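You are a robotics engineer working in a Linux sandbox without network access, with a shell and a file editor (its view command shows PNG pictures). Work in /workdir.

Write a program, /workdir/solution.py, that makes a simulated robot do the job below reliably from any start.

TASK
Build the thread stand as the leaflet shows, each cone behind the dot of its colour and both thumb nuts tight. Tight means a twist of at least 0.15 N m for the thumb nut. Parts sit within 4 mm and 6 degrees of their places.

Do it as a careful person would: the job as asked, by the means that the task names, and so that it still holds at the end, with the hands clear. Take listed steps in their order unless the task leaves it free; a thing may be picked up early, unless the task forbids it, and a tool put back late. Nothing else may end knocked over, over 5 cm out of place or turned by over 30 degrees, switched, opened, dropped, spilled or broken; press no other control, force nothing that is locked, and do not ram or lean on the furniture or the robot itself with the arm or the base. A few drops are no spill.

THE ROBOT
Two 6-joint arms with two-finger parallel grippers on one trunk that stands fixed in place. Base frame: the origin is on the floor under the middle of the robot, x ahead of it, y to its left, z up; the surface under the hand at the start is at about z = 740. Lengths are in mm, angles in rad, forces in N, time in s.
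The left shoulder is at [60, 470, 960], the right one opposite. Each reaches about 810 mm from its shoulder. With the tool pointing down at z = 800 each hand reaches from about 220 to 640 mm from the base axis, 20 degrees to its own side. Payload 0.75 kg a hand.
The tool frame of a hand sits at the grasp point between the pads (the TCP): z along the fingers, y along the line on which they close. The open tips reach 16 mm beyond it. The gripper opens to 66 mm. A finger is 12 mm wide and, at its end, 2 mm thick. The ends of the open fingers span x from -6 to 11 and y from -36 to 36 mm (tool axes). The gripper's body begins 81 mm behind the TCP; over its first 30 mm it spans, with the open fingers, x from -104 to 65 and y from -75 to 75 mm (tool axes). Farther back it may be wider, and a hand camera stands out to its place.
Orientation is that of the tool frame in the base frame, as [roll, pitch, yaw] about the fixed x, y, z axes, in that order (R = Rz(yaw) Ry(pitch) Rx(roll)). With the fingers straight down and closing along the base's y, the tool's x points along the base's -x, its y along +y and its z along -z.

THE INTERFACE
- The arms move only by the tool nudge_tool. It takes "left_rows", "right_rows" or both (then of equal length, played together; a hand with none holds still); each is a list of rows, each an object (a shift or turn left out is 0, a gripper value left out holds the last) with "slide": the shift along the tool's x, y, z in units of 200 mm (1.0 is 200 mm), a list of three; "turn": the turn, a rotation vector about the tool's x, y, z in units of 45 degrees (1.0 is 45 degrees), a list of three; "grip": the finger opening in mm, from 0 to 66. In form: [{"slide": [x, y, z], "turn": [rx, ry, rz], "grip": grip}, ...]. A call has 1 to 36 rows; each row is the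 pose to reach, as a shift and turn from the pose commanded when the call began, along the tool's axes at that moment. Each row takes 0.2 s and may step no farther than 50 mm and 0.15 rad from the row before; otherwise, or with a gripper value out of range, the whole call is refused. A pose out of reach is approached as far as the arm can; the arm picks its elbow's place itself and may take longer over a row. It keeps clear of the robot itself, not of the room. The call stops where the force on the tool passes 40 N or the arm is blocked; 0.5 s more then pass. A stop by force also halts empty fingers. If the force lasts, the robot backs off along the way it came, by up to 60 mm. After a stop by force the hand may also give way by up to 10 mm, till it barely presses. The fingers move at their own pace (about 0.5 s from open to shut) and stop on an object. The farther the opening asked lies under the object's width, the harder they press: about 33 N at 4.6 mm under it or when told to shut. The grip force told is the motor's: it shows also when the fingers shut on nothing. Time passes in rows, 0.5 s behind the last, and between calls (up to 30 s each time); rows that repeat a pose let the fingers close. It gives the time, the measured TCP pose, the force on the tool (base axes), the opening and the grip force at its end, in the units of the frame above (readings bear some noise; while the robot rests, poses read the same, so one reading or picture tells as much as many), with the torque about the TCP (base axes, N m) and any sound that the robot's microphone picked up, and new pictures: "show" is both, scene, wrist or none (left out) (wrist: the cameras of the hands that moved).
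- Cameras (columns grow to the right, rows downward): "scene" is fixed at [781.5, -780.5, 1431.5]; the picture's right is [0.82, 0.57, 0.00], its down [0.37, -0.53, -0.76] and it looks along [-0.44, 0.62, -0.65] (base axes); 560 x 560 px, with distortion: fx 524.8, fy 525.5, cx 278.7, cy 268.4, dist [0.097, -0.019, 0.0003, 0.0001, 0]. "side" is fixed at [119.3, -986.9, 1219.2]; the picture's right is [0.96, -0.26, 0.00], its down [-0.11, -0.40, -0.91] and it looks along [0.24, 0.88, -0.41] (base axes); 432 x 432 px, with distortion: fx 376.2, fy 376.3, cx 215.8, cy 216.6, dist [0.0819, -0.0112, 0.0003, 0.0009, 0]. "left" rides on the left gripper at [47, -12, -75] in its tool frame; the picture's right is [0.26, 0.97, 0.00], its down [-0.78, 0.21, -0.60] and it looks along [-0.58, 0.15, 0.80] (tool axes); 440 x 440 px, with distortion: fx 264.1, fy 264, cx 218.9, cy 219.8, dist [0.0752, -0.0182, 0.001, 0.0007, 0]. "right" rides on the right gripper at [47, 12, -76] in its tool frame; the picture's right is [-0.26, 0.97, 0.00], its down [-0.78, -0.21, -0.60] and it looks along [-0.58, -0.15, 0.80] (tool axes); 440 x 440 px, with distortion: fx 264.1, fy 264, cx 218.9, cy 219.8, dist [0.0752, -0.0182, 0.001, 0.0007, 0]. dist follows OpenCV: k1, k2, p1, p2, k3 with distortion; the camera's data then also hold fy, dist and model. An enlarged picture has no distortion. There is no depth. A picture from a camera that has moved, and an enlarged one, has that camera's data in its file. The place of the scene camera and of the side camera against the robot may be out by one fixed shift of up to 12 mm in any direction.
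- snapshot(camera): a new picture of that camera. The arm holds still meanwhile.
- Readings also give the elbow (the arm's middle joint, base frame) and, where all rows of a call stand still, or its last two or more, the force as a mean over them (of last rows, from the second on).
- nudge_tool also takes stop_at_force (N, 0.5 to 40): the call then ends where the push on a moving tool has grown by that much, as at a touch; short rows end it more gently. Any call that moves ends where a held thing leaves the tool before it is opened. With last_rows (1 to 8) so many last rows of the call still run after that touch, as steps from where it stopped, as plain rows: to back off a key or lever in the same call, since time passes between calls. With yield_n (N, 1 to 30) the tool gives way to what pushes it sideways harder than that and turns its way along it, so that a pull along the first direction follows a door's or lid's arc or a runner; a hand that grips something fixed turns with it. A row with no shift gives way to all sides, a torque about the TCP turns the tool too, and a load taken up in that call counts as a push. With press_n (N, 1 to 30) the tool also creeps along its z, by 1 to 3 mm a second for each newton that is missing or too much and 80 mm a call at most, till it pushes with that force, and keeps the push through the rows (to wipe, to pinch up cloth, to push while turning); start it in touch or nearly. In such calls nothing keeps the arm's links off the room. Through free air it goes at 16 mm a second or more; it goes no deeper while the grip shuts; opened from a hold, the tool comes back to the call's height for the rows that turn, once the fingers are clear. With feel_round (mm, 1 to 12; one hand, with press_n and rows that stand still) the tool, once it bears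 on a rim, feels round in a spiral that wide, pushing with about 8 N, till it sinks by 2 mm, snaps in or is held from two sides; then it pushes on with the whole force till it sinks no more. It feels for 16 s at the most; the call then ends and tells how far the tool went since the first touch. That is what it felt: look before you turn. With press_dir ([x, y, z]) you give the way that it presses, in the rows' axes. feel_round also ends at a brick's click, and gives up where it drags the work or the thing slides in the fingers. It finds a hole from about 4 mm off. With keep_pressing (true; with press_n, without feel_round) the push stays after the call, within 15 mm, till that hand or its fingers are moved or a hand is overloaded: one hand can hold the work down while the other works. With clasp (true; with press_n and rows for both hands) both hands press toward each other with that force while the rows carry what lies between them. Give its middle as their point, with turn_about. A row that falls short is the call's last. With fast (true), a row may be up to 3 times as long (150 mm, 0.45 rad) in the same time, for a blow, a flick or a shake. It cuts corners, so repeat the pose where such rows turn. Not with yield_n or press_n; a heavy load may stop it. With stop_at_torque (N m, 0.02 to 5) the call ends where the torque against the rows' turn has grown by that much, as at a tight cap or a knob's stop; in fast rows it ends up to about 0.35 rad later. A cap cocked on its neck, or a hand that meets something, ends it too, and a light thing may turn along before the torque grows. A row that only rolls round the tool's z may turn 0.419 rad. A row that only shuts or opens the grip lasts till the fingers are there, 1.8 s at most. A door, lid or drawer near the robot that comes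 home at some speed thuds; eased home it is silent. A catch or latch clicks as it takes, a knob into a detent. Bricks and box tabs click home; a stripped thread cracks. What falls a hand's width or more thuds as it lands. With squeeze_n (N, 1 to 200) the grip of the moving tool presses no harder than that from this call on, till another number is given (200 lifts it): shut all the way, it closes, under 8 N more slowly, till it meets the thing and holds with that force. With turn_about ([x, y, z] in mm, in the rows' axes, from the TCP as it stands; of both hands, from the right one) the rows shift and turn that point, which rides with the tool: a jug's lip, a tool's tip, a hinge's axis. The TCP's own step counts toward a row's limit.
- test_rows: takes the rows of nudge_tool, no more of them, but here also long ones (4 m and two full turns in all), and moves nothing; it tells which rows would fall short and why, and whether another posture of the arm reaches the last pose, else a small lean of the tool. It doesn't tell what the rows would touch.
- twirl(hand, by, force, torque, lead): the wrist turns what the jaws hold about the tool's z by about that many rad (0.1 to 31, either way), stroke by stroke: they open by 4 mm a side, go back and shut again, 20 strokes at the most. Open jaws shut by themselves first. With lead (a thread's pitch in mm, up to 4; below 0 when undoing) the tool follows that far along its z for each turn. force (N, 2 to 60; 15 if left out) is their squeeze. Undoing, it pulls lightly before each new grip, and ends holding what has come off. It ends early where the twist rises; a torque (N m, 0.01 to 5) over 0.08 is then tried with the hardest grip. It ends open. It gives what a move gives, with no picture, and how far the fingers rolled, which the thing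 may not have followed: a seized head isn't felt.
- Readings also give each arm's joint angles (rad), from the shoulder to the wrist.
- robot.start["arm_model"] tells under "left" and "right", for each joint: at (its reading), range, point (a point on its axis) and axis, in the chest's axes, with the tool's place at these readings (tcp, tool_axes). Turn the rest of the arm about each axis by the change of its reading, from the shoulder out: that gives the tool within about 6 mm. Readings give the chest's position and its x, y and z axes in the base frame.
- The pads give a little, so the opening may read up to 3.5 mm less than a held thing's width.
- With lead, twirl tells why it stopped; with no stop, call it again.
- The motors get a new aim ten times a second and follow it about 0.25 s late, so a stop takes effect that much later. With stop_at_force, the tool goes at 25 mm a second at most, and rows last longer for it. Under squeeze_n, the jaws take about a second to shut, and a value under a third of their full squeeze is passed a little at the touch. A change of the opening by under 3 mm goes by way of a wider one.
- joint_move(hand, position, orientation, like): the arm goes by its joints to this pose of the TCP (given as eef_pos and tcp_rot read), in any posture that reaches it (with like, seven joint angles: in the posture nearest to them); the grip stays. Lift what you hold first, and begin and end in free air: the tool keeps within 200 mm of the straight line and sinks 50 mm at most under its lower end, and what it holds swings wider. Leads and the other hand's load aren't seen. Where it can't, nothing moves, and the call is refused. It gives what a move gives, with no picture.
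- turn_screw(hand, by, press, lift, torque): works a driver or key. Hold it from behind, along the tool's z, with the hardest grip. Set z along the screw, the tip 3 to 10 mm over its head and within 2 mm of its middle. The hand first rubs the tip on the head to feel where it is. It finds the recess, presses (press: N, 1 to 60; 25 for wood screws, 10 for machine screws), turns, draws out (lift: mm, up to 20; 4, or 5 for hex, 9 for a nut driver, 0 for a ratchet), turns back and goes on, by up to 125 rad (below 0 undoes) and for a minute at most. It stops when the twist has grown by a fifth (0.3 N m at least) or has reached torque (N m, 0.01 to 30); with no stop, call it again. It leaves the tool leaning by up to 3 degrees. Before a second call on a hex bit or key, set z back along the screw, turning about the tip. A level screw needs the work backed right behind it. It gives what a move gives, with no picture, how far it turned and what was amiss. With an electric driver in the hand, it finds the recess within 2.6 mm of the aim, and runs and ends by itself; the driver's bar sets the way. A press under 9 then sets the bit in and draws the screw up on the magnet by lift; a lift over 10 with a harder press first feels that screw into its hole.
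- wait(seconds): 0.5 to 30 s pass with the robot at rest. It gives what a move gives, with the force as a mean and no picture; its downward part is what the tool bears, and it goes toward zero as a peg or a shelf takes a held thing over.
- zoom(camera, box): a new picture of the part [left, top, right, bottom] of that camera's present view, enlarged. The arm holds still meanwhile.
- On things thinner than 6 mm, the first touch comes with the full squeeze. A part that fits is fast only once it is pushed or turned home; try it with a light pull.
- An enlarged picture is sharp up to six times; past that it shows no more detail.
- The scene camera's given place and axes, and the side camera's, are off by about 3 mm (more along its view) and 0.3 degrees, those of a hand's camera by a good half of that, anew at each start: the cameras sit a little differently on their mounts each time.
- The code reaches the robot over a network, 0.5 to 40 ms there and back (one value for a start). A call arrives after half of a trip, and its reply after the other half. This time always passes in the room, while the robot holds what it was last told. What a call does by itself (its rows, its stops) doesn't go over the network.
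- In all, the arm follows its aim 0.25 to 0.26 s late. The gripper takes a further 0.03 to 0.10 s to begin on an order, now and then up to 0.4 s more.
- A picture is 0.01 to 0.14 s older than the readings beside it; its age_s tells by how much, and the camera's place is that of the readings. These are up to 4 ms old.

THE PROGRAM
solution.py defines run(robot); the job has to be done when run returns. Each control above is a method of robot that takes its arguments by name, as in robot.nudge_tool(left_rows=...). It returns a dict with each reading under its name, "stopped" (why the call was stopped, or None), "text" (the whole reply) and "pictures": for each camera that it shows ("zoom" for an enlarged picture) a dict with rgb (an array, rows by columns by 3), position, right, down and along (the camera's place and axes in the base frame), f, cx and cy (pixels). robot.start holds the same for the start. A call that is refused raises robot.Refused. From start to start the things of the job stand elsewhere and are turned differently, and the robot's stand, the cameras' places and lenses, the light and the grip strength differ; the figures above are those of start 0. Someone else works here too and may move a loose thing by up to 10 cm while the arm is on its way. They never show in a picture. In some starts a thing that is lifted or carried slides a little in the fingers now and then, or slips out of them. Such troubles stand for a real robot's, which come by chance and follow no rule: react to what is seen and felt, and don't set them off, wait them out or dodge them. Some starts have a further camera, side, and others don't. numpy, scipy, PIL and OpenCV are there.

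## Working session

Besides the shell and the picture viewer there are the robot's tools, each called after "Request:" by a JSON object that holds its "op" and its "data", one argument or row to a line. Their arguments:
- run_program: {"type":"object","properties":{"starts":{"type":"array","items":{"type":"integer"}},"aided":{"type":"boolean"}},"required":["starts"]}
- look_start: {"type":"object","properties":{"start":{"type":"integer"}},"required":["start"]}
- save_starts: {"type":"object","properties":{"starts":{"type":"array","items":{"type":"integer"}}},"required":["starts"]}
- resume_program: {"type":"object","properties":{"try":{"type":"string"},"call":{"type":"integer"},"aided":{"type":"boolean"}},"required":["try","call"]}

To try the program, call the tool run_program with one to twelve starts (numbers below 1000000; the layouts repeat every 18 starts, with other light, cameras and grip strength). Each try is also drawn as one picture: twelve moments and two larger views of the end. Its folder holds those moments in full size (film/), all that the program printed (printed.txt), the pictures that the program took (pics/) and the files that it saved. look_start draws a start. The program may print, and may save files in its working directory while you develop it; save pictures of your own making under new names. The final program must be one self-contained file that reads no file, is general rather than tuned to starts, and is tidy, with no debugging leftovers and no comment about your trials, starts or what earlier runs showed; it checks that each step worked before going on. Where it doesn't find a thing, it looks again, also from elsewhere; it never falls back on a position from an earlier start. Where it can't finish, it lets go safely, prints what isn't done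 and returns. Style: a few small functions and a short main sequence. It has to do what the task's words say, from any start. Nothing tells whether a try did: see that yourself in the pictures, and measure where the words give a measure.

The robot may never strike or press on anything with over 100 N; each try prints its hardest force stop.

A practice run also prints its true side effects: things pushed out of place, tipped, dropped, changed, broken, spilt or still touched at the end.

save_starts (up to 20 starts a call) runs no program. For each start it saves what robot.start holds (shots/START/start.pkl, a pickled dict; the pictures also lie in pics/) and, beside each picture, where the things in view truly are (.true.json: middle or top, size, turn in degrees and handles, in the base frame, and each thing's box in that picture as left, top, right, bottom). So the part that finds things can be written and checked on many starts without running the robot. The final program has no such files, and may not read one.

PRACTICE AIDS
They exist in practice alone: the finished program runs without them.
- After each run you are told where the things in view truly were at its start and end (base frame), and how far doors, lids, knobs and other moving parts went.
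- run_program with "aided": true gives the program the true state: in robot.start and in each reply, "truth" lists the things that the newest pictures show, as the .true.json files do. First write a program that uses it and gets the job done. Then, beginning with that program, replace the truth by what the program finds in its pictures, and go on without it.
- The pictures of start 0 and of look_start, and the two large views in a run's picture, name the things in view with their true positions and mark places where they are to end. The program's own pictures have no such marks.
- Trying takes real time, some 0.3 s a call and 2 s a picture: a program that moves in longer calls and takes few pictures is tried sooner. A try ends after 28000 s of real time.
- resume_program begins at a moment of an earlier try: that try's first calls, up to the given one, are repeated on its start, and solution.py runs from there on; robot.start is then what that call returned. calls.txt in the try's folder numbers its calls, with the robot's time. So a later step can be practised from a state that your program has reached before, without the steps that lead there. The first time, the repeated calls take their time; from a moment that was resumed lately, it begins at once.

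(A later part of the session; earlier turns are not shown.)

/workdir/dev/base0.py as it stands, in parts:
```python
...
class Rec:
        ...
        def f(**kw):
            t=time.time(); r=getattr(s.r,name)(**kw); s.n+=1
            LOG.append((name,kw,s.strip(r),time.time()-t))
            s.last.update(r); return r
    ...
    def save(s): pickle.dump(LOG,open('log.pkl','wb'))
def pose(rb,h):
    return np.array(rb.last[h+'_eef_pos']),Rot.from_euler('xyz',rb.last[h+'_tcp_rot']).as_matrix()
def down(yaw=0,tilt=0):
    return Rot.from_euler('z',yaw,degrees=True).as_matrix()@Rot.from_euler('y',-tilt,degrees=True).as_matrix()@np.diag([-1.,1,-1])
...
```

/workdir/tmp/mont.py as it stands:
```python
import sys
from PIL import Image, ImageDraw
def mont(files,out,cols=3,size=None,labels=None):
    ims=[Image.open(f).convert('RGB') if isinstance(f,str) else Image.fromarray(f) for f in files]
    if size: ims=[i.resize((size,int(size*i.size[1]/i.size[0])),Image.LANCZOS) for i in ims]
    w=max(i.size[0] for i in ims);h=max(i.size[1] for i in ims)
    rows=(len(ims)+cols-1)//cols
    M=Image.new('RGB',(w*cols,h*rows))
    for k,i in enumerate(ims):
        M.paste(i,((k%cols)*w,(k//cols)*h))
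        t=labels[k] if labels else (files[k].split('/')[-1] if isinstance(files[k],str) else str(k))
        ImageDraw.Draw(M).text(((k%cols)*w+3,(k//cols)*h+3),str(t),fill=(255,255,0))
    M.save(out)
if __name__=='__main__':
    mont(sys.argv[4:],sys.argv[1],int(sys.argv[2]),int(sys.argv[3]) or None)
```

View /workdir/tmp/a.png

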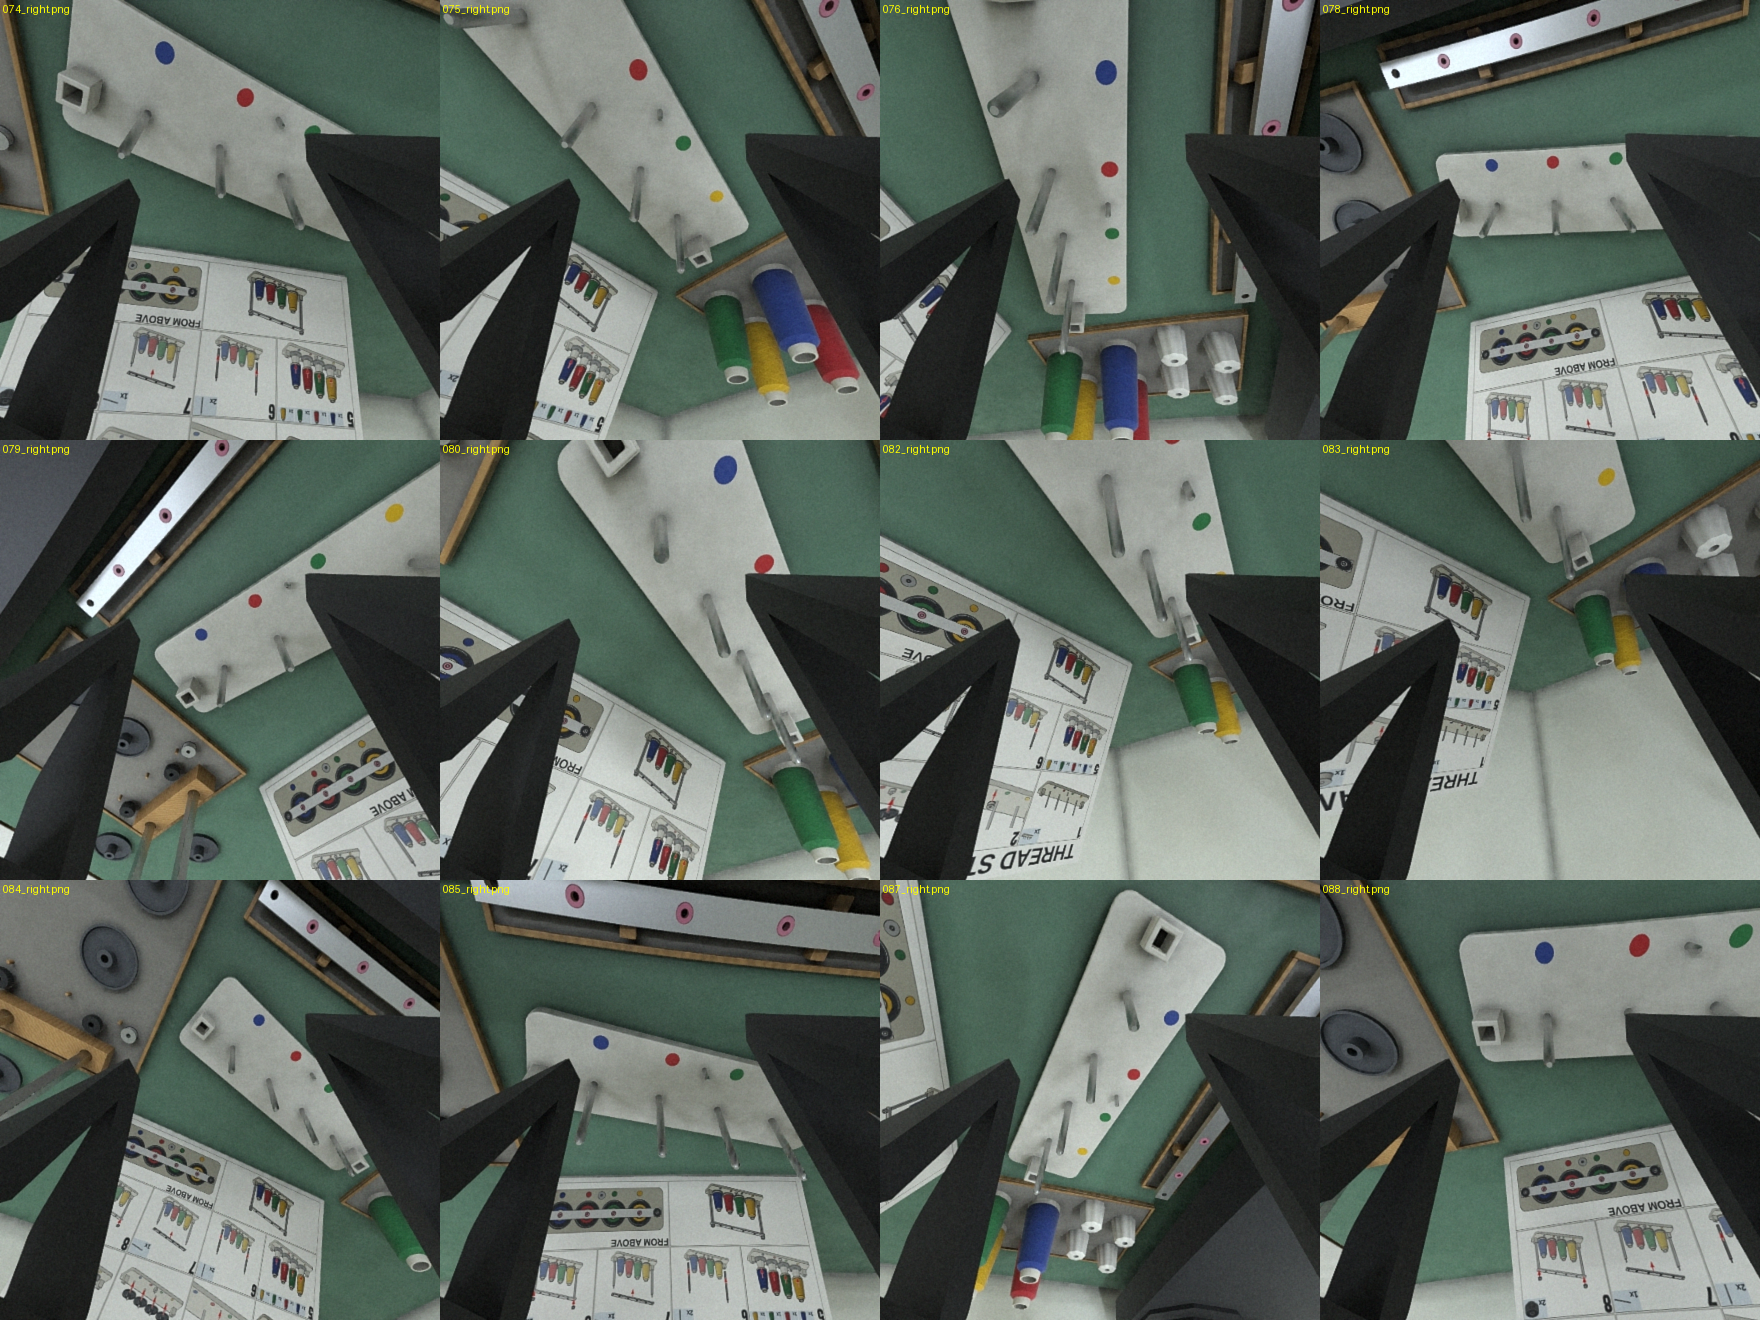

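```bash
cd /workdir; python3 tmp/mont.py tmp/a.png 2 0 runs/003_start0/pics/09[345]_zoom.png runs/002_start2/pics/010_zoom.png; python3 - <<'E'
import pickle, numpy as np
from scipy.spatial.transform import Rotation as Rot
L=pickle.load(open('runs/003_start0/log.pkl','rb'))
print({t['name']:t for t in L[-1][2]['truth'] if 'nut' in t['name'] or 'bob' in t['name']})
print(L[-1][2]['truth'][0], [t['name'] for t in L[-1][2]['truth']])
M=L[0][2]['arm_model']['right']
def fk(q):
    p=np.array(M['tcp']);R=np.array(M['tool_axes']).T
    for i in range(6,-1,-1):
        if i==2: continue
        a=np.array(M['axis'][i]);a/=np.linalg.norm(a)
        Q=Rot.from_rotvec(a*(q[i]-M['at'][i])).as_matrix();c=np.array(M['point'][i])
        p=c+Q@(p-c);R=Q@R
    return p+[0.2,0,960.1],R
np.set_printoptions(precision=2,suppress=True)
for l in L[62:77]:
    r=l[2]; p,R=fk(r['right_joint angles'])
    print(p-r['right_eef_pos'],np.degrees(Rot.from_matrix(R@Rot.from_euler('xyz',r['right_tcp_rot']).as_matrix().T).as_rotvec()),r['right_joint angles'])
for s in range(18):
    d=pickle.load(open(f'shots/{s}/start.pkl','rb'))
    m=d['arm_model']['right'];P=np.array(m['point'])
    print(s,d['chest position'],P[1],np.linalg.norm(np.diff(np.vstack([P,m['tcp']]),axis=0),axis=1),d['right_eef_pos'],d['left_eef_pos'],[ (k,v['f']) for k,v in d['pictures'].items()], d['pictures']['side']['position'])
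E
```

```text
{}
{'name': 'thread stand base', 'centre': [381.0, 11.0, 790.0], 'size': [354.0, 110.0, 101.0], 'yaw': -102.0, 'tilt': 0, 'foot_top_z': [740.0, 841.0]} ['thread stand base', 'cone dish', 'cone holder', 'yellow overlock cone', 'cone dish', 'cone holder', 'green overlock cone', 'cone dish', 'cone holder', 'red overlock cone', 'cone dish', 'cone holder', 'blue overlock cone', 'thread guide bar', 'square post', 'square post']
[ 0.33 -0.07 -0.21] [-0.04  0.08 -0.  ] [0.942, 0.393, 0.0, 1.501, 0.002, 1.269, 0.941]
[ 0.46  0.05 -0.22] [-0.01  0.01 -0.  ] [0.942, 0.393, 0.0, 1.501, 0.002, 1.267, 0.941]
[ 0.38  0.2  -0.02] [-0.05  0.02  0.01] [0.942, 0.393, 0.0, 1.468, 0.002, 1.285, 0.941]
[ 0.4  -0.16 -0.41] [0.03 0.01 0.  ] [1.0, 0.536, 0.0, 1.225, -0.003, 1.375, 0.483]
[0.68 0.05 0.36] [ 0.1  -0.08 -0.03] [1.044, 0.721, 0.0, 0.904, 0.0, 1.52, -0.009]
[0.59 0.22 0.49] [ 0.02 -0.04  0.09] [0.969, 0.504, 0.0, 1.414, 0.0, 1.241, -0.604]
[ 0.27 -0.3   0.78] [-0.04 -0.08  0.08] [0.995, 0.663, 0.0, 0.834, 0.22, 1.763, 1.014]
[-0.41 -0.02 -0.02] [-0.13  0.06  0.01] [0.983, 0.59, 0.0, 1.025, 0.258, 1.574, 1.499]
[ 0.21  0.01 -0.68] [-0.09  0.02 -0.  ] [0.857, 0.531, 0.0, 1.339, 0.012, 1.276, -0.183]
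[0.02 0.15 0.21] [-0.03 -0.01  0.05] [0.885, 0.396, 0.0, 1.541, 0.059, 0.86, -0.199]
[ 0.31 -0.26  0.35] [0.04 0.03 0.05] [0.962, 0.415, 0.0, 1.449, 0.07, 0.749, -0.129]
[0.4  0.37 0.08] [ 0.06 -0.02 -0.04] [0.915, 0.284, 0.0, 1.283, 0.021, 1.749, 0.126]
[0.52 0.2  0.6 ] [ 0.07  0.   -0.08] [1.141, 0.396, 0.0, 1.497, 0.002, 1.22, 0.798]
[-0.06  0.03 -0.23] [-0.03  0.06  0.07] [0.803, 0.489, 0.0, 1.255, 0.002, 1.407, -1.29]
[-0.22 -0.07 -0.5 ] [-0.1   0.05  0.01] [0.941, 0.421, 0.0, 1.456, -0.003, 1.29, 0.939]
0 [0.2, 0.0, 960.1] [  60. -470.    0.] [ 48.1    0.   305.86 199.94 100.01 104.81  95.01] [329.8, -124.9, 1042.4] [316.2, 158.9, 1079.8] [('scene', 524.8), ('right', 264.1), ('left', 264.1), ('side', 376.2)] [ 119.3 -986.9 1219.2]
1 [0.1, 0.0, 960.1] [  60. -470.    0.] [ 48.1    0.   305.91 199.9  100.01 104.71  95.01] [281.3, -64.5, 1081.7] [355.4, 219.3, 1047.9] [('scene', 460.0), ('right', 264.1), ('left', 264.1), ('side', 565.9)] [ -460.1 -1324.9  1612.9]
2 [0.0, 0.0, 959.9] [  60. -470.    0.] [ 48.1    0.   305.88 200.03  99.99 104.72  95.02] [272.6, -93.5, 1065.7] [333.2, 114.4, 1034.5] [('scene', 495.9), ('right', 264.1), ('left', 264.1), ('side', 393.4)] [  99.3 -894.7 1131.4]
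3 [-0.2, 0.1, 960.1] [  60. -470.    0.] [ 48.1    0.   305.89 199.97 100.05 104.71  95.01] [335.6, -107.8, 1038.3] [326.6, 133.6, 1013.0] [('scene', 679.1), ('right', 264.1), ('left', 264.1), ('side', 565.9)] [   39.1 -1232.6  1224.6]
4 [0.1, 0.1, 960.1] [  60. -470.    0.] [ 48.1    0.   305.83 200.02 100.01 104.71  95.01] [279.4, -69.2, 1039.9] [349.1, 229.9, 1081.5] [('scene', 505.6), ('right', 264.1), ('left', 264.1), ('side', 503.3)] [ -163.5 -1093.8  1396.6]
5 [0.0, -0.0, 959.9] [  60. -470.    0.] [ 48.1    0.   305.87 199.97  99.99 104.72  95.01] [338.2, -100.1, 1020.0] [351.7, 226.2, 1064.8] [('scene', 522.2), ('right', 264.1), ('left', 264.1), ('side', 374.5)] [  54.4 -858.6 1227.7]
6 [0.1, 0.0, 960.1] [  60. -470.    0.] [ 48.1    0.   305.81 200.04  99.94 104.72  95.02] [331.6, -118.8, 1023.6] [368.2, 195.8, 1035.8] [('scene', 496.9), ('right', 264.1), ('left', 264.1), ('side', 565.9)] [  291.5 -1264.3  1352.4]
7 [-0.1, 0.0, 960.0] [  60. -470.    0.] [ 48.1    0.   305.85 200.02  99.96 104.72  95.01] [341.6, -85.6, 1024.2] [336.7, 247.0, 1053.5] [('scene', 505.3), ('right', 264.1), ('left', 264.1), ('side', 356.3)] [ 120.5   24.6 1874.4]
8 [0.0, -0.1, 959.8] [  60. -470.    0.] [ 48.     0.   305.88 199.99  99.97 104.71  95.01] [360.1, -211.1, 1030.6] [387.1, 155.0, 955.8] [('scene', 465.4), ('right', 264.1), ('left', 264.1), ('side', 381.4)] [  52.9 -842.7 1326.2]
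9 [-0.1, 0.0, 960.0] [  60. -470.    0.] [ 48.     0.   305.9  200.02  99.97 104.71  95.01] [332.4, -117.6, 984.9] [367.0, 198.3, 1043.0] [('scene', 476.0), ('right', 264.1), ('left', 264.1), ('side', 373.1)] [ -61.7   89.7 1900.5]
10 [0.1, 0.1, 959.9] [  60. -470.    0.] [ 48.1    0.   305.88 199.91 100.03 104.72  95.01] [351.7, -22.2, 998.0] [390.9, 284.2, 1045.7] [('scene', 717.2), ('right', 264.1), ('left', 264.1), ('side', 447.1)] [  13.4 -804.8 1258. ]
11 [0.1, -0.1, 960.1] [  60. -470.    0.] [ 48.1    0.   305.83 199.97 100.03 104.71  95.01] [284.3, -47.3, 1062.5] [354.8, 220.0, 1071.8] [('scene', 752.4), ('right', 264.1), ('left', 264.1), ('side', 386.6)] [  76.9 -869.7 1208.2]
12 [-0.0, 0.1, 959.9] [  60. -470.    0.] [ 48.1    0.   305.85 200.02  99.94 104.72  95.01] [342.4, -81.7, 1009.1] [368.1, 197.2, 1018.3] [('scene', 668.0), ('right', 264.1), ('left', 264.1), ('side', 565.9)] [  568.7 -1248.4  1307.6]
13 [0.1, 0.2, 959.9] [  60. -470.    0.] [ 48.     0.   305.88 200.02  99.97 104.72  95.01] [350.3, -37.5, 998.8] [444.3, 326.0, 985.6] [('scene', 531.1), ('right', 264.1), ('left', 264.1), ('side', 408.0)] [-380.9 -543.5 1289.3]
14 [-0.2, 0.0, 960.0] [  60. -470.    0.] [ 48.1    0.   305.91 199.89 100.09 104.81  95.01] [269.1, -104.2, 1070.4] [329.7, 127.4, 1009.4] [('scene', 660.2), ('right', 264.1), ('left', 264.1), ('side', 332.6)] [  42.8 -847.2 1227.4]
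15 [-0.1, -0.0, 959.9] [  60. -470.    0.] [ 48.1    0.   305.87 199.99  99.95 104.71  95.01] [273.3, -92.3, 1069.2] [427.8, 298.1, 977.4] [('scene', 517.9), ('right', 264.1), ('left', 264.1), ('side', 393.2)] [ 209.6 -908.5 1130.7]
16 [-0.1, 0.0, 959.9] [  60. -470.    0.] [ 48.1    0.   305.86 199.99 100.04 104.72  95.01] [341.3, -89.1, 1024.8] [312.6, 165.5, 1041.4] [('scene', 530.9), ('right', 264.1), ('left', 264.1), ('side', 386.5)] [-258.2 -772.  1338.2]
17 [0.0, -0.0, 959.9] [  60. -470.    0.] [ 48.1    0.   305.83 199.99 100.01 104.71  95.01] [336.3, -105.4, 1001.3] [375.1, 233.3, 997.5] [('scene', 664.9), ('right', 264.1), ('left', 264.1), ('side', 442.9)] [ 867.5 -728.  1315.9]
```

View /workdir/tmp/a.png

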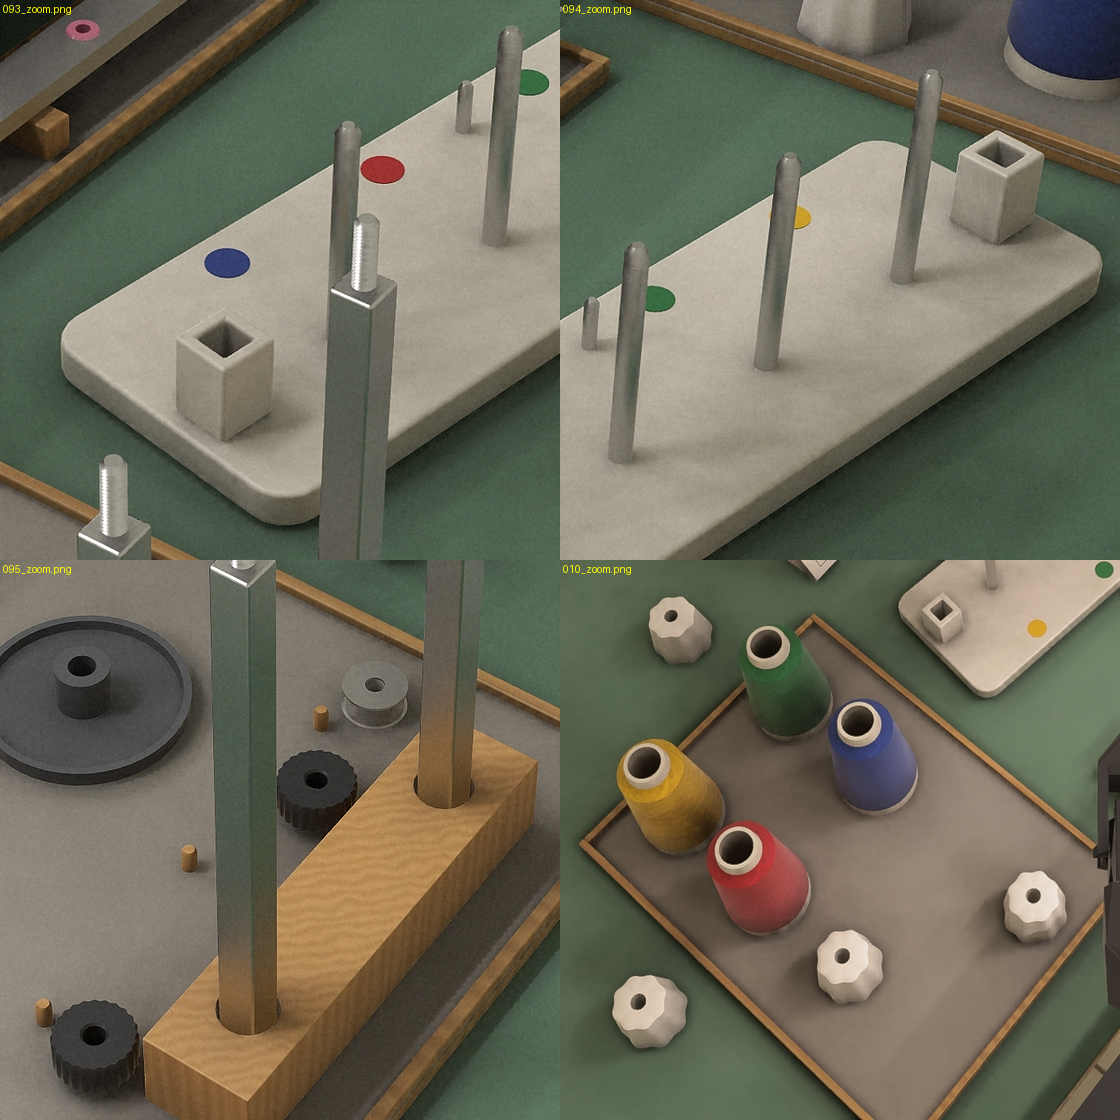

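```bash
cd /workdir; cat > dev/off.py <<'E'
import numpy as np, json, cv2, pickle, glob, sys
from scipy.spatial.transform import Rotation as Rot
from scipy.optimize import least_squares
sys.path.insert(0,'/workdir/tmp')
from mont import mont
np.set_printoptions(precision=2,suppress=True,linewidth=170)
def load(f):
    d=json.load(open(f[:-4]+'.json')); d['rgb']=cv2.imread(f)[:,:,::-1].copy(); return d
class Cam:
    def __init__(s,d):
        s.img=d['rgb']; s.p=np.array(d['position'],float)
        U,_,V=np.linalg.svd(np.array([d['right'],d['down'],d['along']]).T); s.R=U@V
        s.f=np.array([d['f'],d.get('fy',d['f'])]); s.c=np.array([d['cx'],d['cy']]); s.k=np.array(d.get('dist',np.zeros(5)),float)
    def proj(s,P,p=None,R=None):
        X=(np.asarray(P,float)-(s.p if p is None else p))@(s.R if R is None else R)
        z=np.maximum(X[...,2],1);x=X[...,0]/z;y=X[...,1]/z;r=np.minimum(x*x+y*y,2);k=s.k
        g=1+k[0]*r+k[1]*r*r
        return np.stack([x*g+2*k[2]*x*y+k[3]*(r+2*x*x),y*g+k[2]*(r+2*y*y)+2*k[3]*x*y],-1)*s.f+s.c
    def ray(s,uv):
        K=np.array([[s.f[0],0,s.c[0]],[0,s.f[1],s.c[1]],[0,0,1]])
        x=cv2.undistortPoints(np.array(uv,float).reshape(-1,1,2),K,s.k).reshape(-1,2)
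        return (np.c_[x,np.ones(len(x))]@s.R.T).reshape(np.shape(uv)[:-1]+(3,))
    def hit(s,uv,z):
        d=s.ray(uv); return s.p+d*((z-s.p[2])/d[...,2:])
    def height(s,uv,xy):
        d=s.ray(uv); t=(np.array(xy[:2])-s.p[:2])@d[:2]/(d[:2]@d[:2]); return (s.p+t*d)[2]
E
python3 - <<'E'
import sys; sys.path.insert(0,'dev')
from off import *
a=Cam(load('runs/003_start0/pics/093_zoom.png'));b=Cam(load('runs/003_start0/pics/094_zoom.png'))
Rb=Rot.from_euler('z',-102,degrees=True).as_matrix(); loc=lambda P:(P-[381,11,740])@Rb
g=a.hit([160,460],740); print('thick',a.height([160,433],g))
z=754
for n,c,uv,top in [('blue',a,[227,263],None),('red',a,[382,169],None),('pin',a,[463,130],[465,84]),('sp',a,[495,238],[511,31]),('sp',b,[61,455],[76,246]),('sp',b,[206,363],[229,157]),('sp',b,[343,277],[371,74]),('yel',b,[231,217],None),('sockcorner',a,[223,441],[223,369]),('sock',b,[438,244],[444,180])]:
    P=c.hit(uv,z); print(n,loc(P),c.height(top,P) if top else '')
for uv in [[199,339],[226,321],[251,339],[224,358],[178,337],[272,338]]: print(loc(a.hit(uv,784)))
for uv in [[160,433],[200,238]]: print(loc(a.hit(uv,z)))
for uv in [[390,168],[300,430]]: print(loc(b.hit(uv,z)))
E
```

```text
thick 751.3676270919628
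blue [106.45 -33.95  14.  ] 
red [ 32.81 -34.44  14.  ] 
pin [ -3.52 -30.73  14.  ] 773.5253170406697
sp [32.4  17.04 14.  ] 837.3858662902582
sp [32.37 16.95 14.  ] 837.8317776851518
sp [-41.    16.71  14.  ] 837.7654789115154
sp [-114.81   16.82   14.  ] 837.6656058488409
yel [-114.38  -34.23   14.  ] 
sockcorner [167.52  27.56  14.  ] 783.3799293749418
sock [-155.61   27.21   14.  ] 781.139028657108
[164.03  12.74  44.  ]
[152.1   12.23  44.  ]
[152.42  23.54  44.  ]
[164.59  24.31  44.  ]
[168.07   7.7   44.  ]
[147.4   27.57  44.  ]
[179.21  11.68  14.  ]
[103.9  -49.45  14.  ]
[-181.71  -14.85   14.  ]
[-35.72  62.14  14.  ]
```

```bash
cd /workdir; cat > dev/fit0.py <<'E'
from off import *
from scipy.ndimage import gaussian_filter1d
Z=np.array([0,0,1.])
def circle(c,r,n=24,a0=0,a1=2*np.pi):
    a=a0+(np.arange(n)+.5)/n*(a1-a0); N=np.c_[np.cos(a),np.sin(a),0*a]
    return np.array(c,float)+r*N,np.cross(Z,N)
def line(a,b,n):
    a=np.array(a,float);b=np.array(b,float);t=(np.arange(n)[:,None]+.5)/n
    return a+t*(b-a),np.tile((b-a)/np.linalg.norm(b-a),(n,1))
def flanks(c,r0,z0,r1,z1,eye,n):
    d=eye[:2]-c; D=np.linalg.norm(d); re=r0+(r1-r0)*(eye[2]-z0)/(z1-z0)
    a=np.arctan2(d[1],d[0]); b=np.arccos(np.clip(re/D,-1,1)); out=[]
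    for s in (1,-1):
        u=np.array([np.cos(a+s*b),np.sin(a+s*b)]); P,T=line([*(c+r0*u),z0],[*(c+r1*u),z1],n); out.append((P,T*s))
    return out
def hidden(P,eye,solids):
    h=np.zeros(len(P),bool)
    for x,y,r0,z0,r1,z1 in solids:
        for z in np.linspace(z0,z1,int((z1-z0)/2)+2):
            t=(z-P[:,2])/(eye[2]-P[:,2]); Q=P+t[:,None]*(eye-P)
            h|=(t>1e-3)&(t<1)&(np.hypot(Q[:,0]-x,Q[:,1]-y)<r0+(r1-r0)*(z-z0)/(z1-z0))
    return h
G0=dict(top=15,pitch=74,sy=12,sr=4,st=101,dy=-40,dr=7,py=-36,pr=2.8,pt=34,kx=161,kt=44,ko=10.3,ki=6.3,cr=14,fil=0.4,bot=0.3,dz=0.2)
def base_edges(g,eye):
    E=[];top=g['top']
    sol=[(k*g['pitch'],g['sy'],g['sr']+2,top,g['sr']+2,g['st']+2) for k in (-1.5,-.5,.5,1.5)]+[(0,g['py'],g['pr']+2,top,g['pr']+2,g['pt']+2)]+[(s*g['kx'],g['sy'],16,top,16,g['kt']+1) for s in (-1,1)]
    def add(name,PT,own=None,ok=True):
        P,T=PT; E.append((name,P,T,ok&~hidden(P,eye,[s for i,s in enumerate(sol) if i!=own])))
    a,b,r=177,55,g['cr']
    O=[line([-a+r,-b,0],[a-r,-b,0],50),line([a,-b+r,0],[a,b-r,0],14),line([a-r,b,0],[r-a,b,0],50),line([-a,b-r,0],[-a,r-b,0],14)]
    O+=[circle([sx*(a-r),sy*(b-r),0],r,4,k*np.pi/2,(k+1)*np.pi/2) for k,(sx,sy) in enumerate([(1,1),(-1,1),(-1,-1),(1,-1)])]
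    for P,T in O:
        N=np.cross(T,Z); front=((eye-P)*N).sum(1)>0
        P[:,2]=np.where(front,g['bot'],top-g['fil']); add('out',(P,T))
    for i,k in enumerate((-1.5,-.5,.5,1.5)):
        P,T=circle([k*g['pitch'],g['dy'],top+g['dz']],g['dr']); add('dot',(P,-T))
        for e in flanks(np.array([k*g['pitch'],g['sy']]),g['sr'],top+3,g['sr'],g['st']-5,eye,12): add('sp',e,i)
    for e in flanks(np.array([0,g['py']]),g['pr'],top+2,g['pr'],g['pt']-3,eye,5): add('pin',e,4)
    for i,s in enumerate((-1,1)):
        c=np.array([s*g['kx'],g['sy'],g['kt']])
        for k in range(4):
            Q=Rot.from_euler('z',90*k,degrees=True).as_matrix()
            P,T=line(c+Q@[g['ki'],-5,0],c+Q@[g['ki'],5,0],6); add('sock',(P,-T),5+i)
    return np.concatenate([[e[0]]*len(e[1]) for e in E]),*[np.concatenate([e[i] for e in E]) for i in (1,2,3)]
def measure(cam,uv,nrm,L,signed,mask=None):
    if not hasattr(cam,'fl'): cam.fl=cam.img.astype(np.float32)
    s=np.arange(-L-3,L+3.01,.5); t=np.arange(-2,2.1,1); tan=nrm[:,::-1]*[1,-1]
    X=(uv[:,None,None]+s[None,:,None,None]*nrm[:,None,None]+t[None,None,:,None]*tan[:,None,None]).astype(np.float32)
    X=np.clip(X,-1000,2000)
    pr=cv2.remap(cam.fl,X.reshape(len(uv),-1,2),None,cv2.INTER_LINEAR,borderMode=cv2.BORDER_REPLICATE).reshape(len(uv),len(s),len(t),3).mean(2)
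    d=gaussian_filter1d(pr,1.6,axis=1,order=1)*2; m=np.linalg.norm(d,axis=2)
    m=np.where(signed[:,None]&(d.sum(2)>0),0,m)
    w=m*np.exp(-.5*(s/L)**2); w[:,:6]=0; w[:,-6:]=0
    w[:,1:-1]*=(m[:,1:-1]>=m[:,2:])&(m[:,1:-1]>=m[:,:-2])
    k=np.clip(w.argmax(1),6,len(s)-7); i=np.arange(len(uv)); a,b,c=m[i,k-1],m[i,k],m[i,k+1]
    off=s[k]+.25*(a-c)/np.minimum(a-2*b+c,-1e-6)
    q=uv+np.clip(off,-L,L)[:,None]*nrm; H=cam.img.shape[0]
    ok=(w.max(1)>0)&(b>5)&(q.min(1)>3)&(q.max(1)<H-4)&(uv.min(1)>3)&(uv.max(1)<H-4)
    if mask is not None:
        for x in (q,uv):
            j=np.clip(x,0,H-1).astype(int); ok&=~mask[j[:,1],j[:,0]]
    return q,ok,b
def upd(p,R,x): return p+x[:3],Rot.from_rotvec(x[3:6]/200).as_matrix()@R
def match(cam,p,R,model,L,mask,unsigned=('sp','pin')):
    n,P,T,vis=model(p); uv=cam.proj(P,p,R); t=cam.proj(P+T*.1,p,R)-uv; t/=np.linalg.norm(t,axis=1)[:,None]+1e-9
    nrm=np.c_[-t[:,1],t[:,0]]
    q,ok,st=measure(cam,uv,nrm,L,~np.isin(n,unsigned),mask)
    return n,P,q,nrm,ok&vis&((P-p)@R[:,2]>20)
def track(cam,p,R,model,Ls,mask=None):
    for L in Ls:
        n,P,q,nrm,ok=match(cam,p,R,model,L,mask)
        if L>6: ok&=np.isin(n,['out','dot'])
        f=lambda x:np.r_[((cam.proj(P[ok],*upd(p,R,x))-q[ok])*nrm[ok]).sum(1),x*.01]
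        r=least_squares(f,np.zeros(6),loss='cauchy',f_scale=L/6); p,R=upd(p,R,r.x)
    return p,R,r.fun[:-6],(n,P,q,nrm,ok)
def fingers(cam):
    m=(cv2.GaussianBlur(cam.img,(0,0),1.5).max(2)<55).astype(np.uint8); m=cv2.morphologyEx(m,cv2.MORPH_OPEN,np.ones((7,7)))
    n,lab,st,_=cv2.connectedComponentsWithStats(m); m=np.isin(lab,[i for i in range(1,n) if st[i,4]>3000]).astype(np.uint8)
    return cv2.dilate(m,np.ones((13,13)))>0
def draw(cam,p,R,info,k=2):
    n,P,q,nrm,ok=info; im=cv2.resize(cam.img,None,fx=k,fy=k,interpolation=cv2.INTER_CUBIC); uv=cam.proj(P,p,R)
    for a,b,o in zip(uv,q,ok):
        if abs(a).max()<2000: cv2.circle(im,tuple(((a+.5)*k).astype(int)),1,(0,255,0) if o else (255,0,255),-1)
        if o and np.linalg.norm(a-b)>.8: cv2.circle(im,tuple(((b+.5)*k).astype(int)),1,(255,0,0),-1)
    return im
E
cat > tmp/t1.py <<'E'
import sys; sys.path.insert(0,'dev')
from fit0 import *
Rb=Rot.from_euler('z',-102,degrees=True).as_matrix(); pb=np.array([381,11,740.])
ims=[]
L=[l for l in pickle.load(open('runs/003_start0/log.pkl','rb')) if 'right' in l[2]['pictures']]
for l,f in zip(L,sorted(glob.glob('runs/003_start0/pics/*right.png'))):
    c=Cam(load(f)); p0=(c.p-pb)@Rb; R0=Rb.T@c.R
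    p,R,res,info=track(c,p0,R0,lambda e:base_edges(G0,e),[30,20,12,6,3,2],fingers(c))
    dR=Rb@R@c.R.T; tcp=np.array(l[2]['right_eef_pos'])
    print(f[-13:],len(res),round(np.median(abs(res)),2),'cam',Rb@(p-p0),'tcp',Rb@p+pb+dR@(tcp-c.p)-tcp,np.degrees(Rot.from_matrix(dR).as_rotvec()),l[2]['right_joint angles'])
    ims.append(draw(c,p,R,info))
mont([ims[i] for i in (2,4,7,12)],'tmp/a.png',2,700)
E
python3 tmp/t1.py
```

```text
000_right.png 284 0.22 cam [-0.97  2.7   2.04] tcp [0.57 2.91 2.95] [ 0.72 -1.32 -0.91] [0.906, 0.283, 0.0, 1.251, 0.002, 1.621, 0.901]
073_right.png 189 0.36 cam [-3.24  1.5  -1.09] tcp [-1.16  2.95 -0.  ] [ 1.23 -1.63 -0.19] [0.942, 0.393, 0.0, 1.468, 0.002, 1.285, 0.941]
074_right.png 231 0.33 cam [-4.96  2.05 -0.33] tcp [-2.79  3.56  1.37] [ 1.41 -1.62 -0.37] [1.0, 0.536, 0.0, 1.225, -0.003, 1.375, 0.483]
075_right.png 284 0.21 cam [-4.84  6.39  1.92] tcp [-2.83  6.66  2.97] [ 0.68 -1.06 -1.02] [1.044, 0.721, 0.0, 0.904, 0.0, 1.52, -0.009]
076_right.png 298 0.2 cam [-4.84  4.45  0.69] tcp [-2.82  5.5   1.64] [ 0.87 -1.21 -0.51] [0.969, 0.504, 0.0, 1.414, 0.0, 1.241, -0.604]
078_right.png 218 0.23 cam [-3.73  5.43  1.62] tcp [-1.91  5.27  2.24] [ 0.31 -1.39 -1.26] [0.995, 0.663, 0.0, 0.834, 0.22, 1.763, 1.014]
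079_right.png 266 0.33 cam [-3.79  1.74  1.23] tcp [-2.22  2.63  1.25] [ 0.76 -1.32 -0.88] [0.983, 0.59, 0.0, 1.025, 0.258, 1.574, 1.499]
080_right.png 223 0.19 cam [-2.49  4.56 -0.55] tcp [-0.87  5.1   0.43] [ 0.65 -0.99 -0.52] [0.857, 0.531, 0.0, 1.339, 0.012, 1.276, -0.183]
082_right.png 177 0.11 cam [-3.63  4.32  1.34] tcp [-2.45  4.79  2.84] [ 0.85 -0.85 -0.4 ] [0.885, 0.396, 0.0, 1.541, 0.059, 0.86, -0.199]
083_right.png 138 0.1 cam [-3.73  6.26  3.95] tcp [-2.9   6.31  5.06] [ 0.67 -0.45 -0.48] [0.962, 0.415, 0.0, 1.449, 0.07, 0.749, -0.129]
084_right.png 300 0.14 cam [-2.04  3.26  0.21] tcp [0.23 3.72 1.21] [ 0.66 -1.44 -0.85] [0.915, 0.284, 0.0, 1.283, 0.021, 1.749, 0.126]
085_right.png 251 0.26 cam [-6.93  7.09  2.64] tcp [-5.1   7.57  3.91] [ 0.88 -1.35 -0.75] [1.141, 0.396, 0.0, 1.497, 0.002, 1.22, 0.798]
087_right.png 367 0.19 cam [-1.72  1.06 -1.96] tcp [-0.12  2.41 -1.37] [ 0.89 -0.7  -0.83] [0.803, 0.489, 0.0, 1.255, 0.002, 1.407, -1.29]
088_right.png 185 0.4 cam [-3.71  1.22 -1.28] tcp [-1.4   2.86 -0.12] [ 1.29 -1.78 -0.05] [0.941, 0.421, 0.0, 1.456, -0.003, 1.29, 0.939]
```

View /workdir/tmp/a.png

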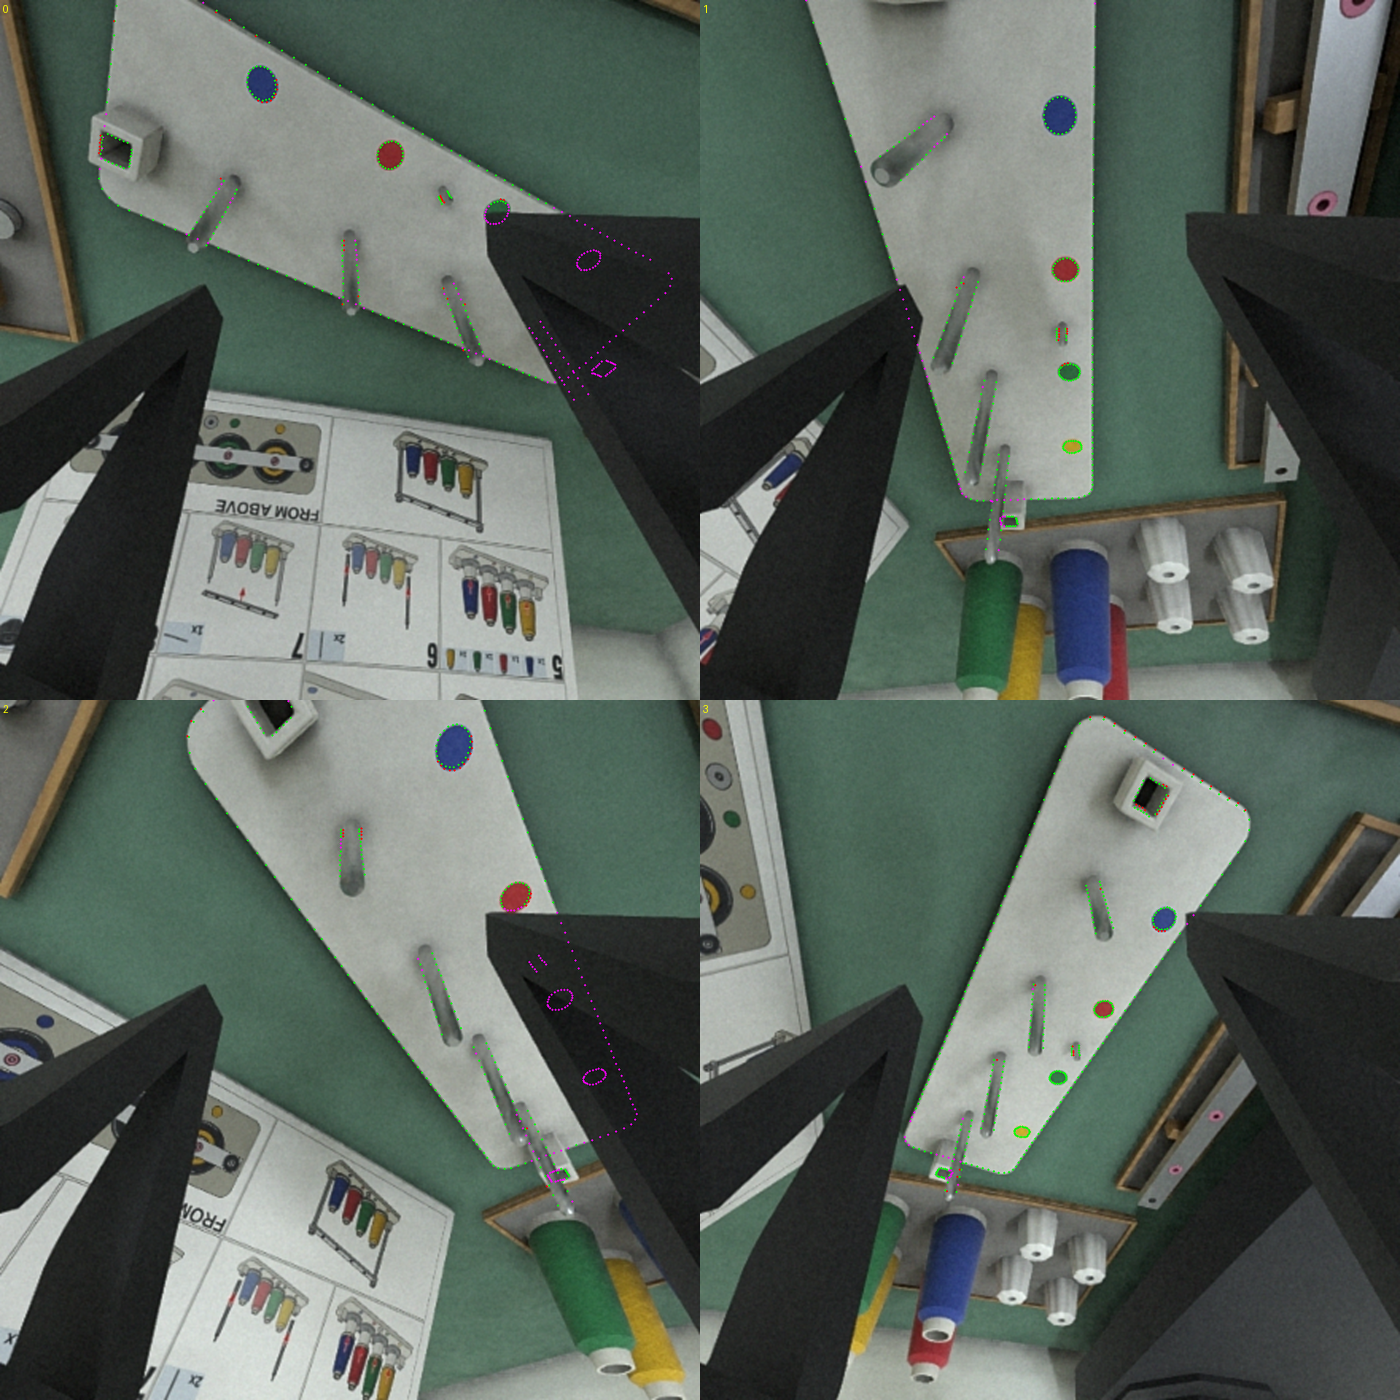

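```bash
cd /workdir; cat > dev/kin0.py <<'E'
SIGN={'left':np.array([-1,1,1,-1,1,-1.]),'right':np.ones(6)}
SH={'left':np.array([60,470,960.]),'right':np.array([60,-470,960.])}
LO=np.array([-3.05,-1.81,0.21,-3.05,-1.83,-3.05]);HI=np.array([3.05,1.22,3.1,3.05,2.19,3.05])
def rz(a): c,s=np.cos(a),np.sin(a); return np.array([[c,-s,0],[s,c,0],[0,0,1]])
def ry(a): c,s=np.cos(a),np.sin(a); return np.array([[c,0,s],[0,1,0],[-s,0,c]])
def chain(h,q):
    A=rz(q[0]); e=SH[h]+A@ry(q[1]+.196)[:,2]*305.87; B=A@ry(q[1]+q[2]); w=e+300*B[:,2]; C=B@rz(q[3]); R=C@ry(q[4])@rz(q[5])
    return w+199.72*R[:,2],R,np.array([SH[h],SH[h],e,w,w,w]),np.array([A[:,2],A[:,1],A[:,1],B[:,2],C[:,1],R[:,2]])
def fk(h,q): return chain(h,q)[:2]
def ik(h,p,R):
    w=np.array(p)-199.72*R[:,2]-SH[h]; D=np.linalg.norm(w); c=(D*D-305.87**2-300**2)/(2*305.87*300)
    if abs(c)>1: return None
    b=np.arccos(c); q1=np.arctan2(w[1],w[0]); q2=np.arccos(w[2]/D)-np.arctan2(300*np.sin(b),305.87+300*c)-.196; q3=b+.196
    W=(rz(q1)@ry(q2+q3)).T@R
    q=np.array([q1,q2,q3,np.arctan2(W[1,2],W[0,2]),np.arccos(np.clip(W[2,2],-1,1)),np.arctan2(W[2,1],-W[2,0])])
    return q if (q>LO).all() and (q<HI).all() else None
def joints(r,h): return np.delete(np.array(r[h+'_joint angles']),2)*SIGN[h]
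class Arm:
    def __init__(s,rb,h): s.rb=rb; s.h=h; s.q=ik(h,*pose(rb,h))
    def read(s): return ik(s.h,*pose(s.rb,s.h))
    def jm(s,q):
        r=jm(s.rb,s.h,*fk(s.h,q),like=[float(x) for x in np.insert(q*SIGN[s.h],2,0)]); s.q=q; return r
    def rows(s,qs,grip=None,**kw):
        p0,R0=fk(s.h,s.q); rows=[]
        for q in qs:
            p,R=fk(s.h,q); rows.append({'slide':list(R0.T@(p-p0)/200),'turn':list(Rot.from_matrix(R0.T@R).as_rotvec()/(np.pi/4))})
            if grip is not None: rows[-1]['grip']=grip
        r=s.rb.nudge_tool(**{s.h+'_rows':rows},**kw); s.q=np.array(qs[-1]); return r
    def go(s,q,k=1,**kw):
        for n in range(1,37):
            qs=np.linspace(s.q,q,n+1); F=[fk(s.h,x) for x in qs]
            if all(np.linalg.norm(a[0]-b[0])<48*k and Rot.from_matrix(a[1].T@b[1]).magnitude()<.145*k for a,b in zip(F,F[1:])): break
        if k>1: kw['fast']=True
        return s.rows(qs[1:],**kw)
E
cat dev/base0.py dev/kin0.py > solution.py; cat >> solution.py <<'E'
def run(robot):
    rb=Rec(robot); np.set_printoptions(precision=2,suppress=True); t0=time.time()
    T={t['name']:t for t in robot.start['truth']}; B=np.array(T['thread stand base']['centre'])
    rng=np.random.default_rng(int(B[0]))
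    A={h:Arm(rb,h) for h in SH}
    try:
        for h,o,s in (('right','left',-1),('left','right',1)):
            A[o].jm(ik(o,[250,-s*430,1080],down(0))); a=A[h]; a.jm(ik(h,[330,B[1]+s*60,1020],down(-s*45)))
            Q=[]
            while len(Q)<26:
                R=down(rng.uniform(-180,180),rng.uniform(-40,5)); 
                tgt=np.array([B[0],B[1]+s*rng.uniform(-40,110),755]); along=R@[-.58,s*.15,.8]
                c=tgt-along*rng.uniform(225,300)/-along[2]; p=c-R@[47,-s*12,-76]
                q=ik(h,p,R); d=p+R@[-104,0,-110]
                if q is None or q[2]<.45 or q[4]<.35 or q[4]>2.1 or abs(q[5])>2.95 or p[2]<890 or p[0]>B[0]+70 or p[1]<B[1]-110 or d[1]<B[1]-190 or p[1]>B[1]+170 or d[0]>B[0]+140: continue
                Q.append(q)
            Q.sort(key=lambda q:q[5]+rng.normal()*.5)
            a.jm(np.r_[a.q[:5],Q[0][5]])
            for q in Q:
                r=a.go(q,k=2,show='wrist',grip=66); print(h,r['stopped'],np.degrees(a.read()-q))
            a.go(np.r_[ik(h,[330,B[1]+s*60,1020],down(-s*45))[:5],q[5]],k=2)
    finally:
        rb.save(); print(time.time()-t0)
E
```

```text
(no output)
```

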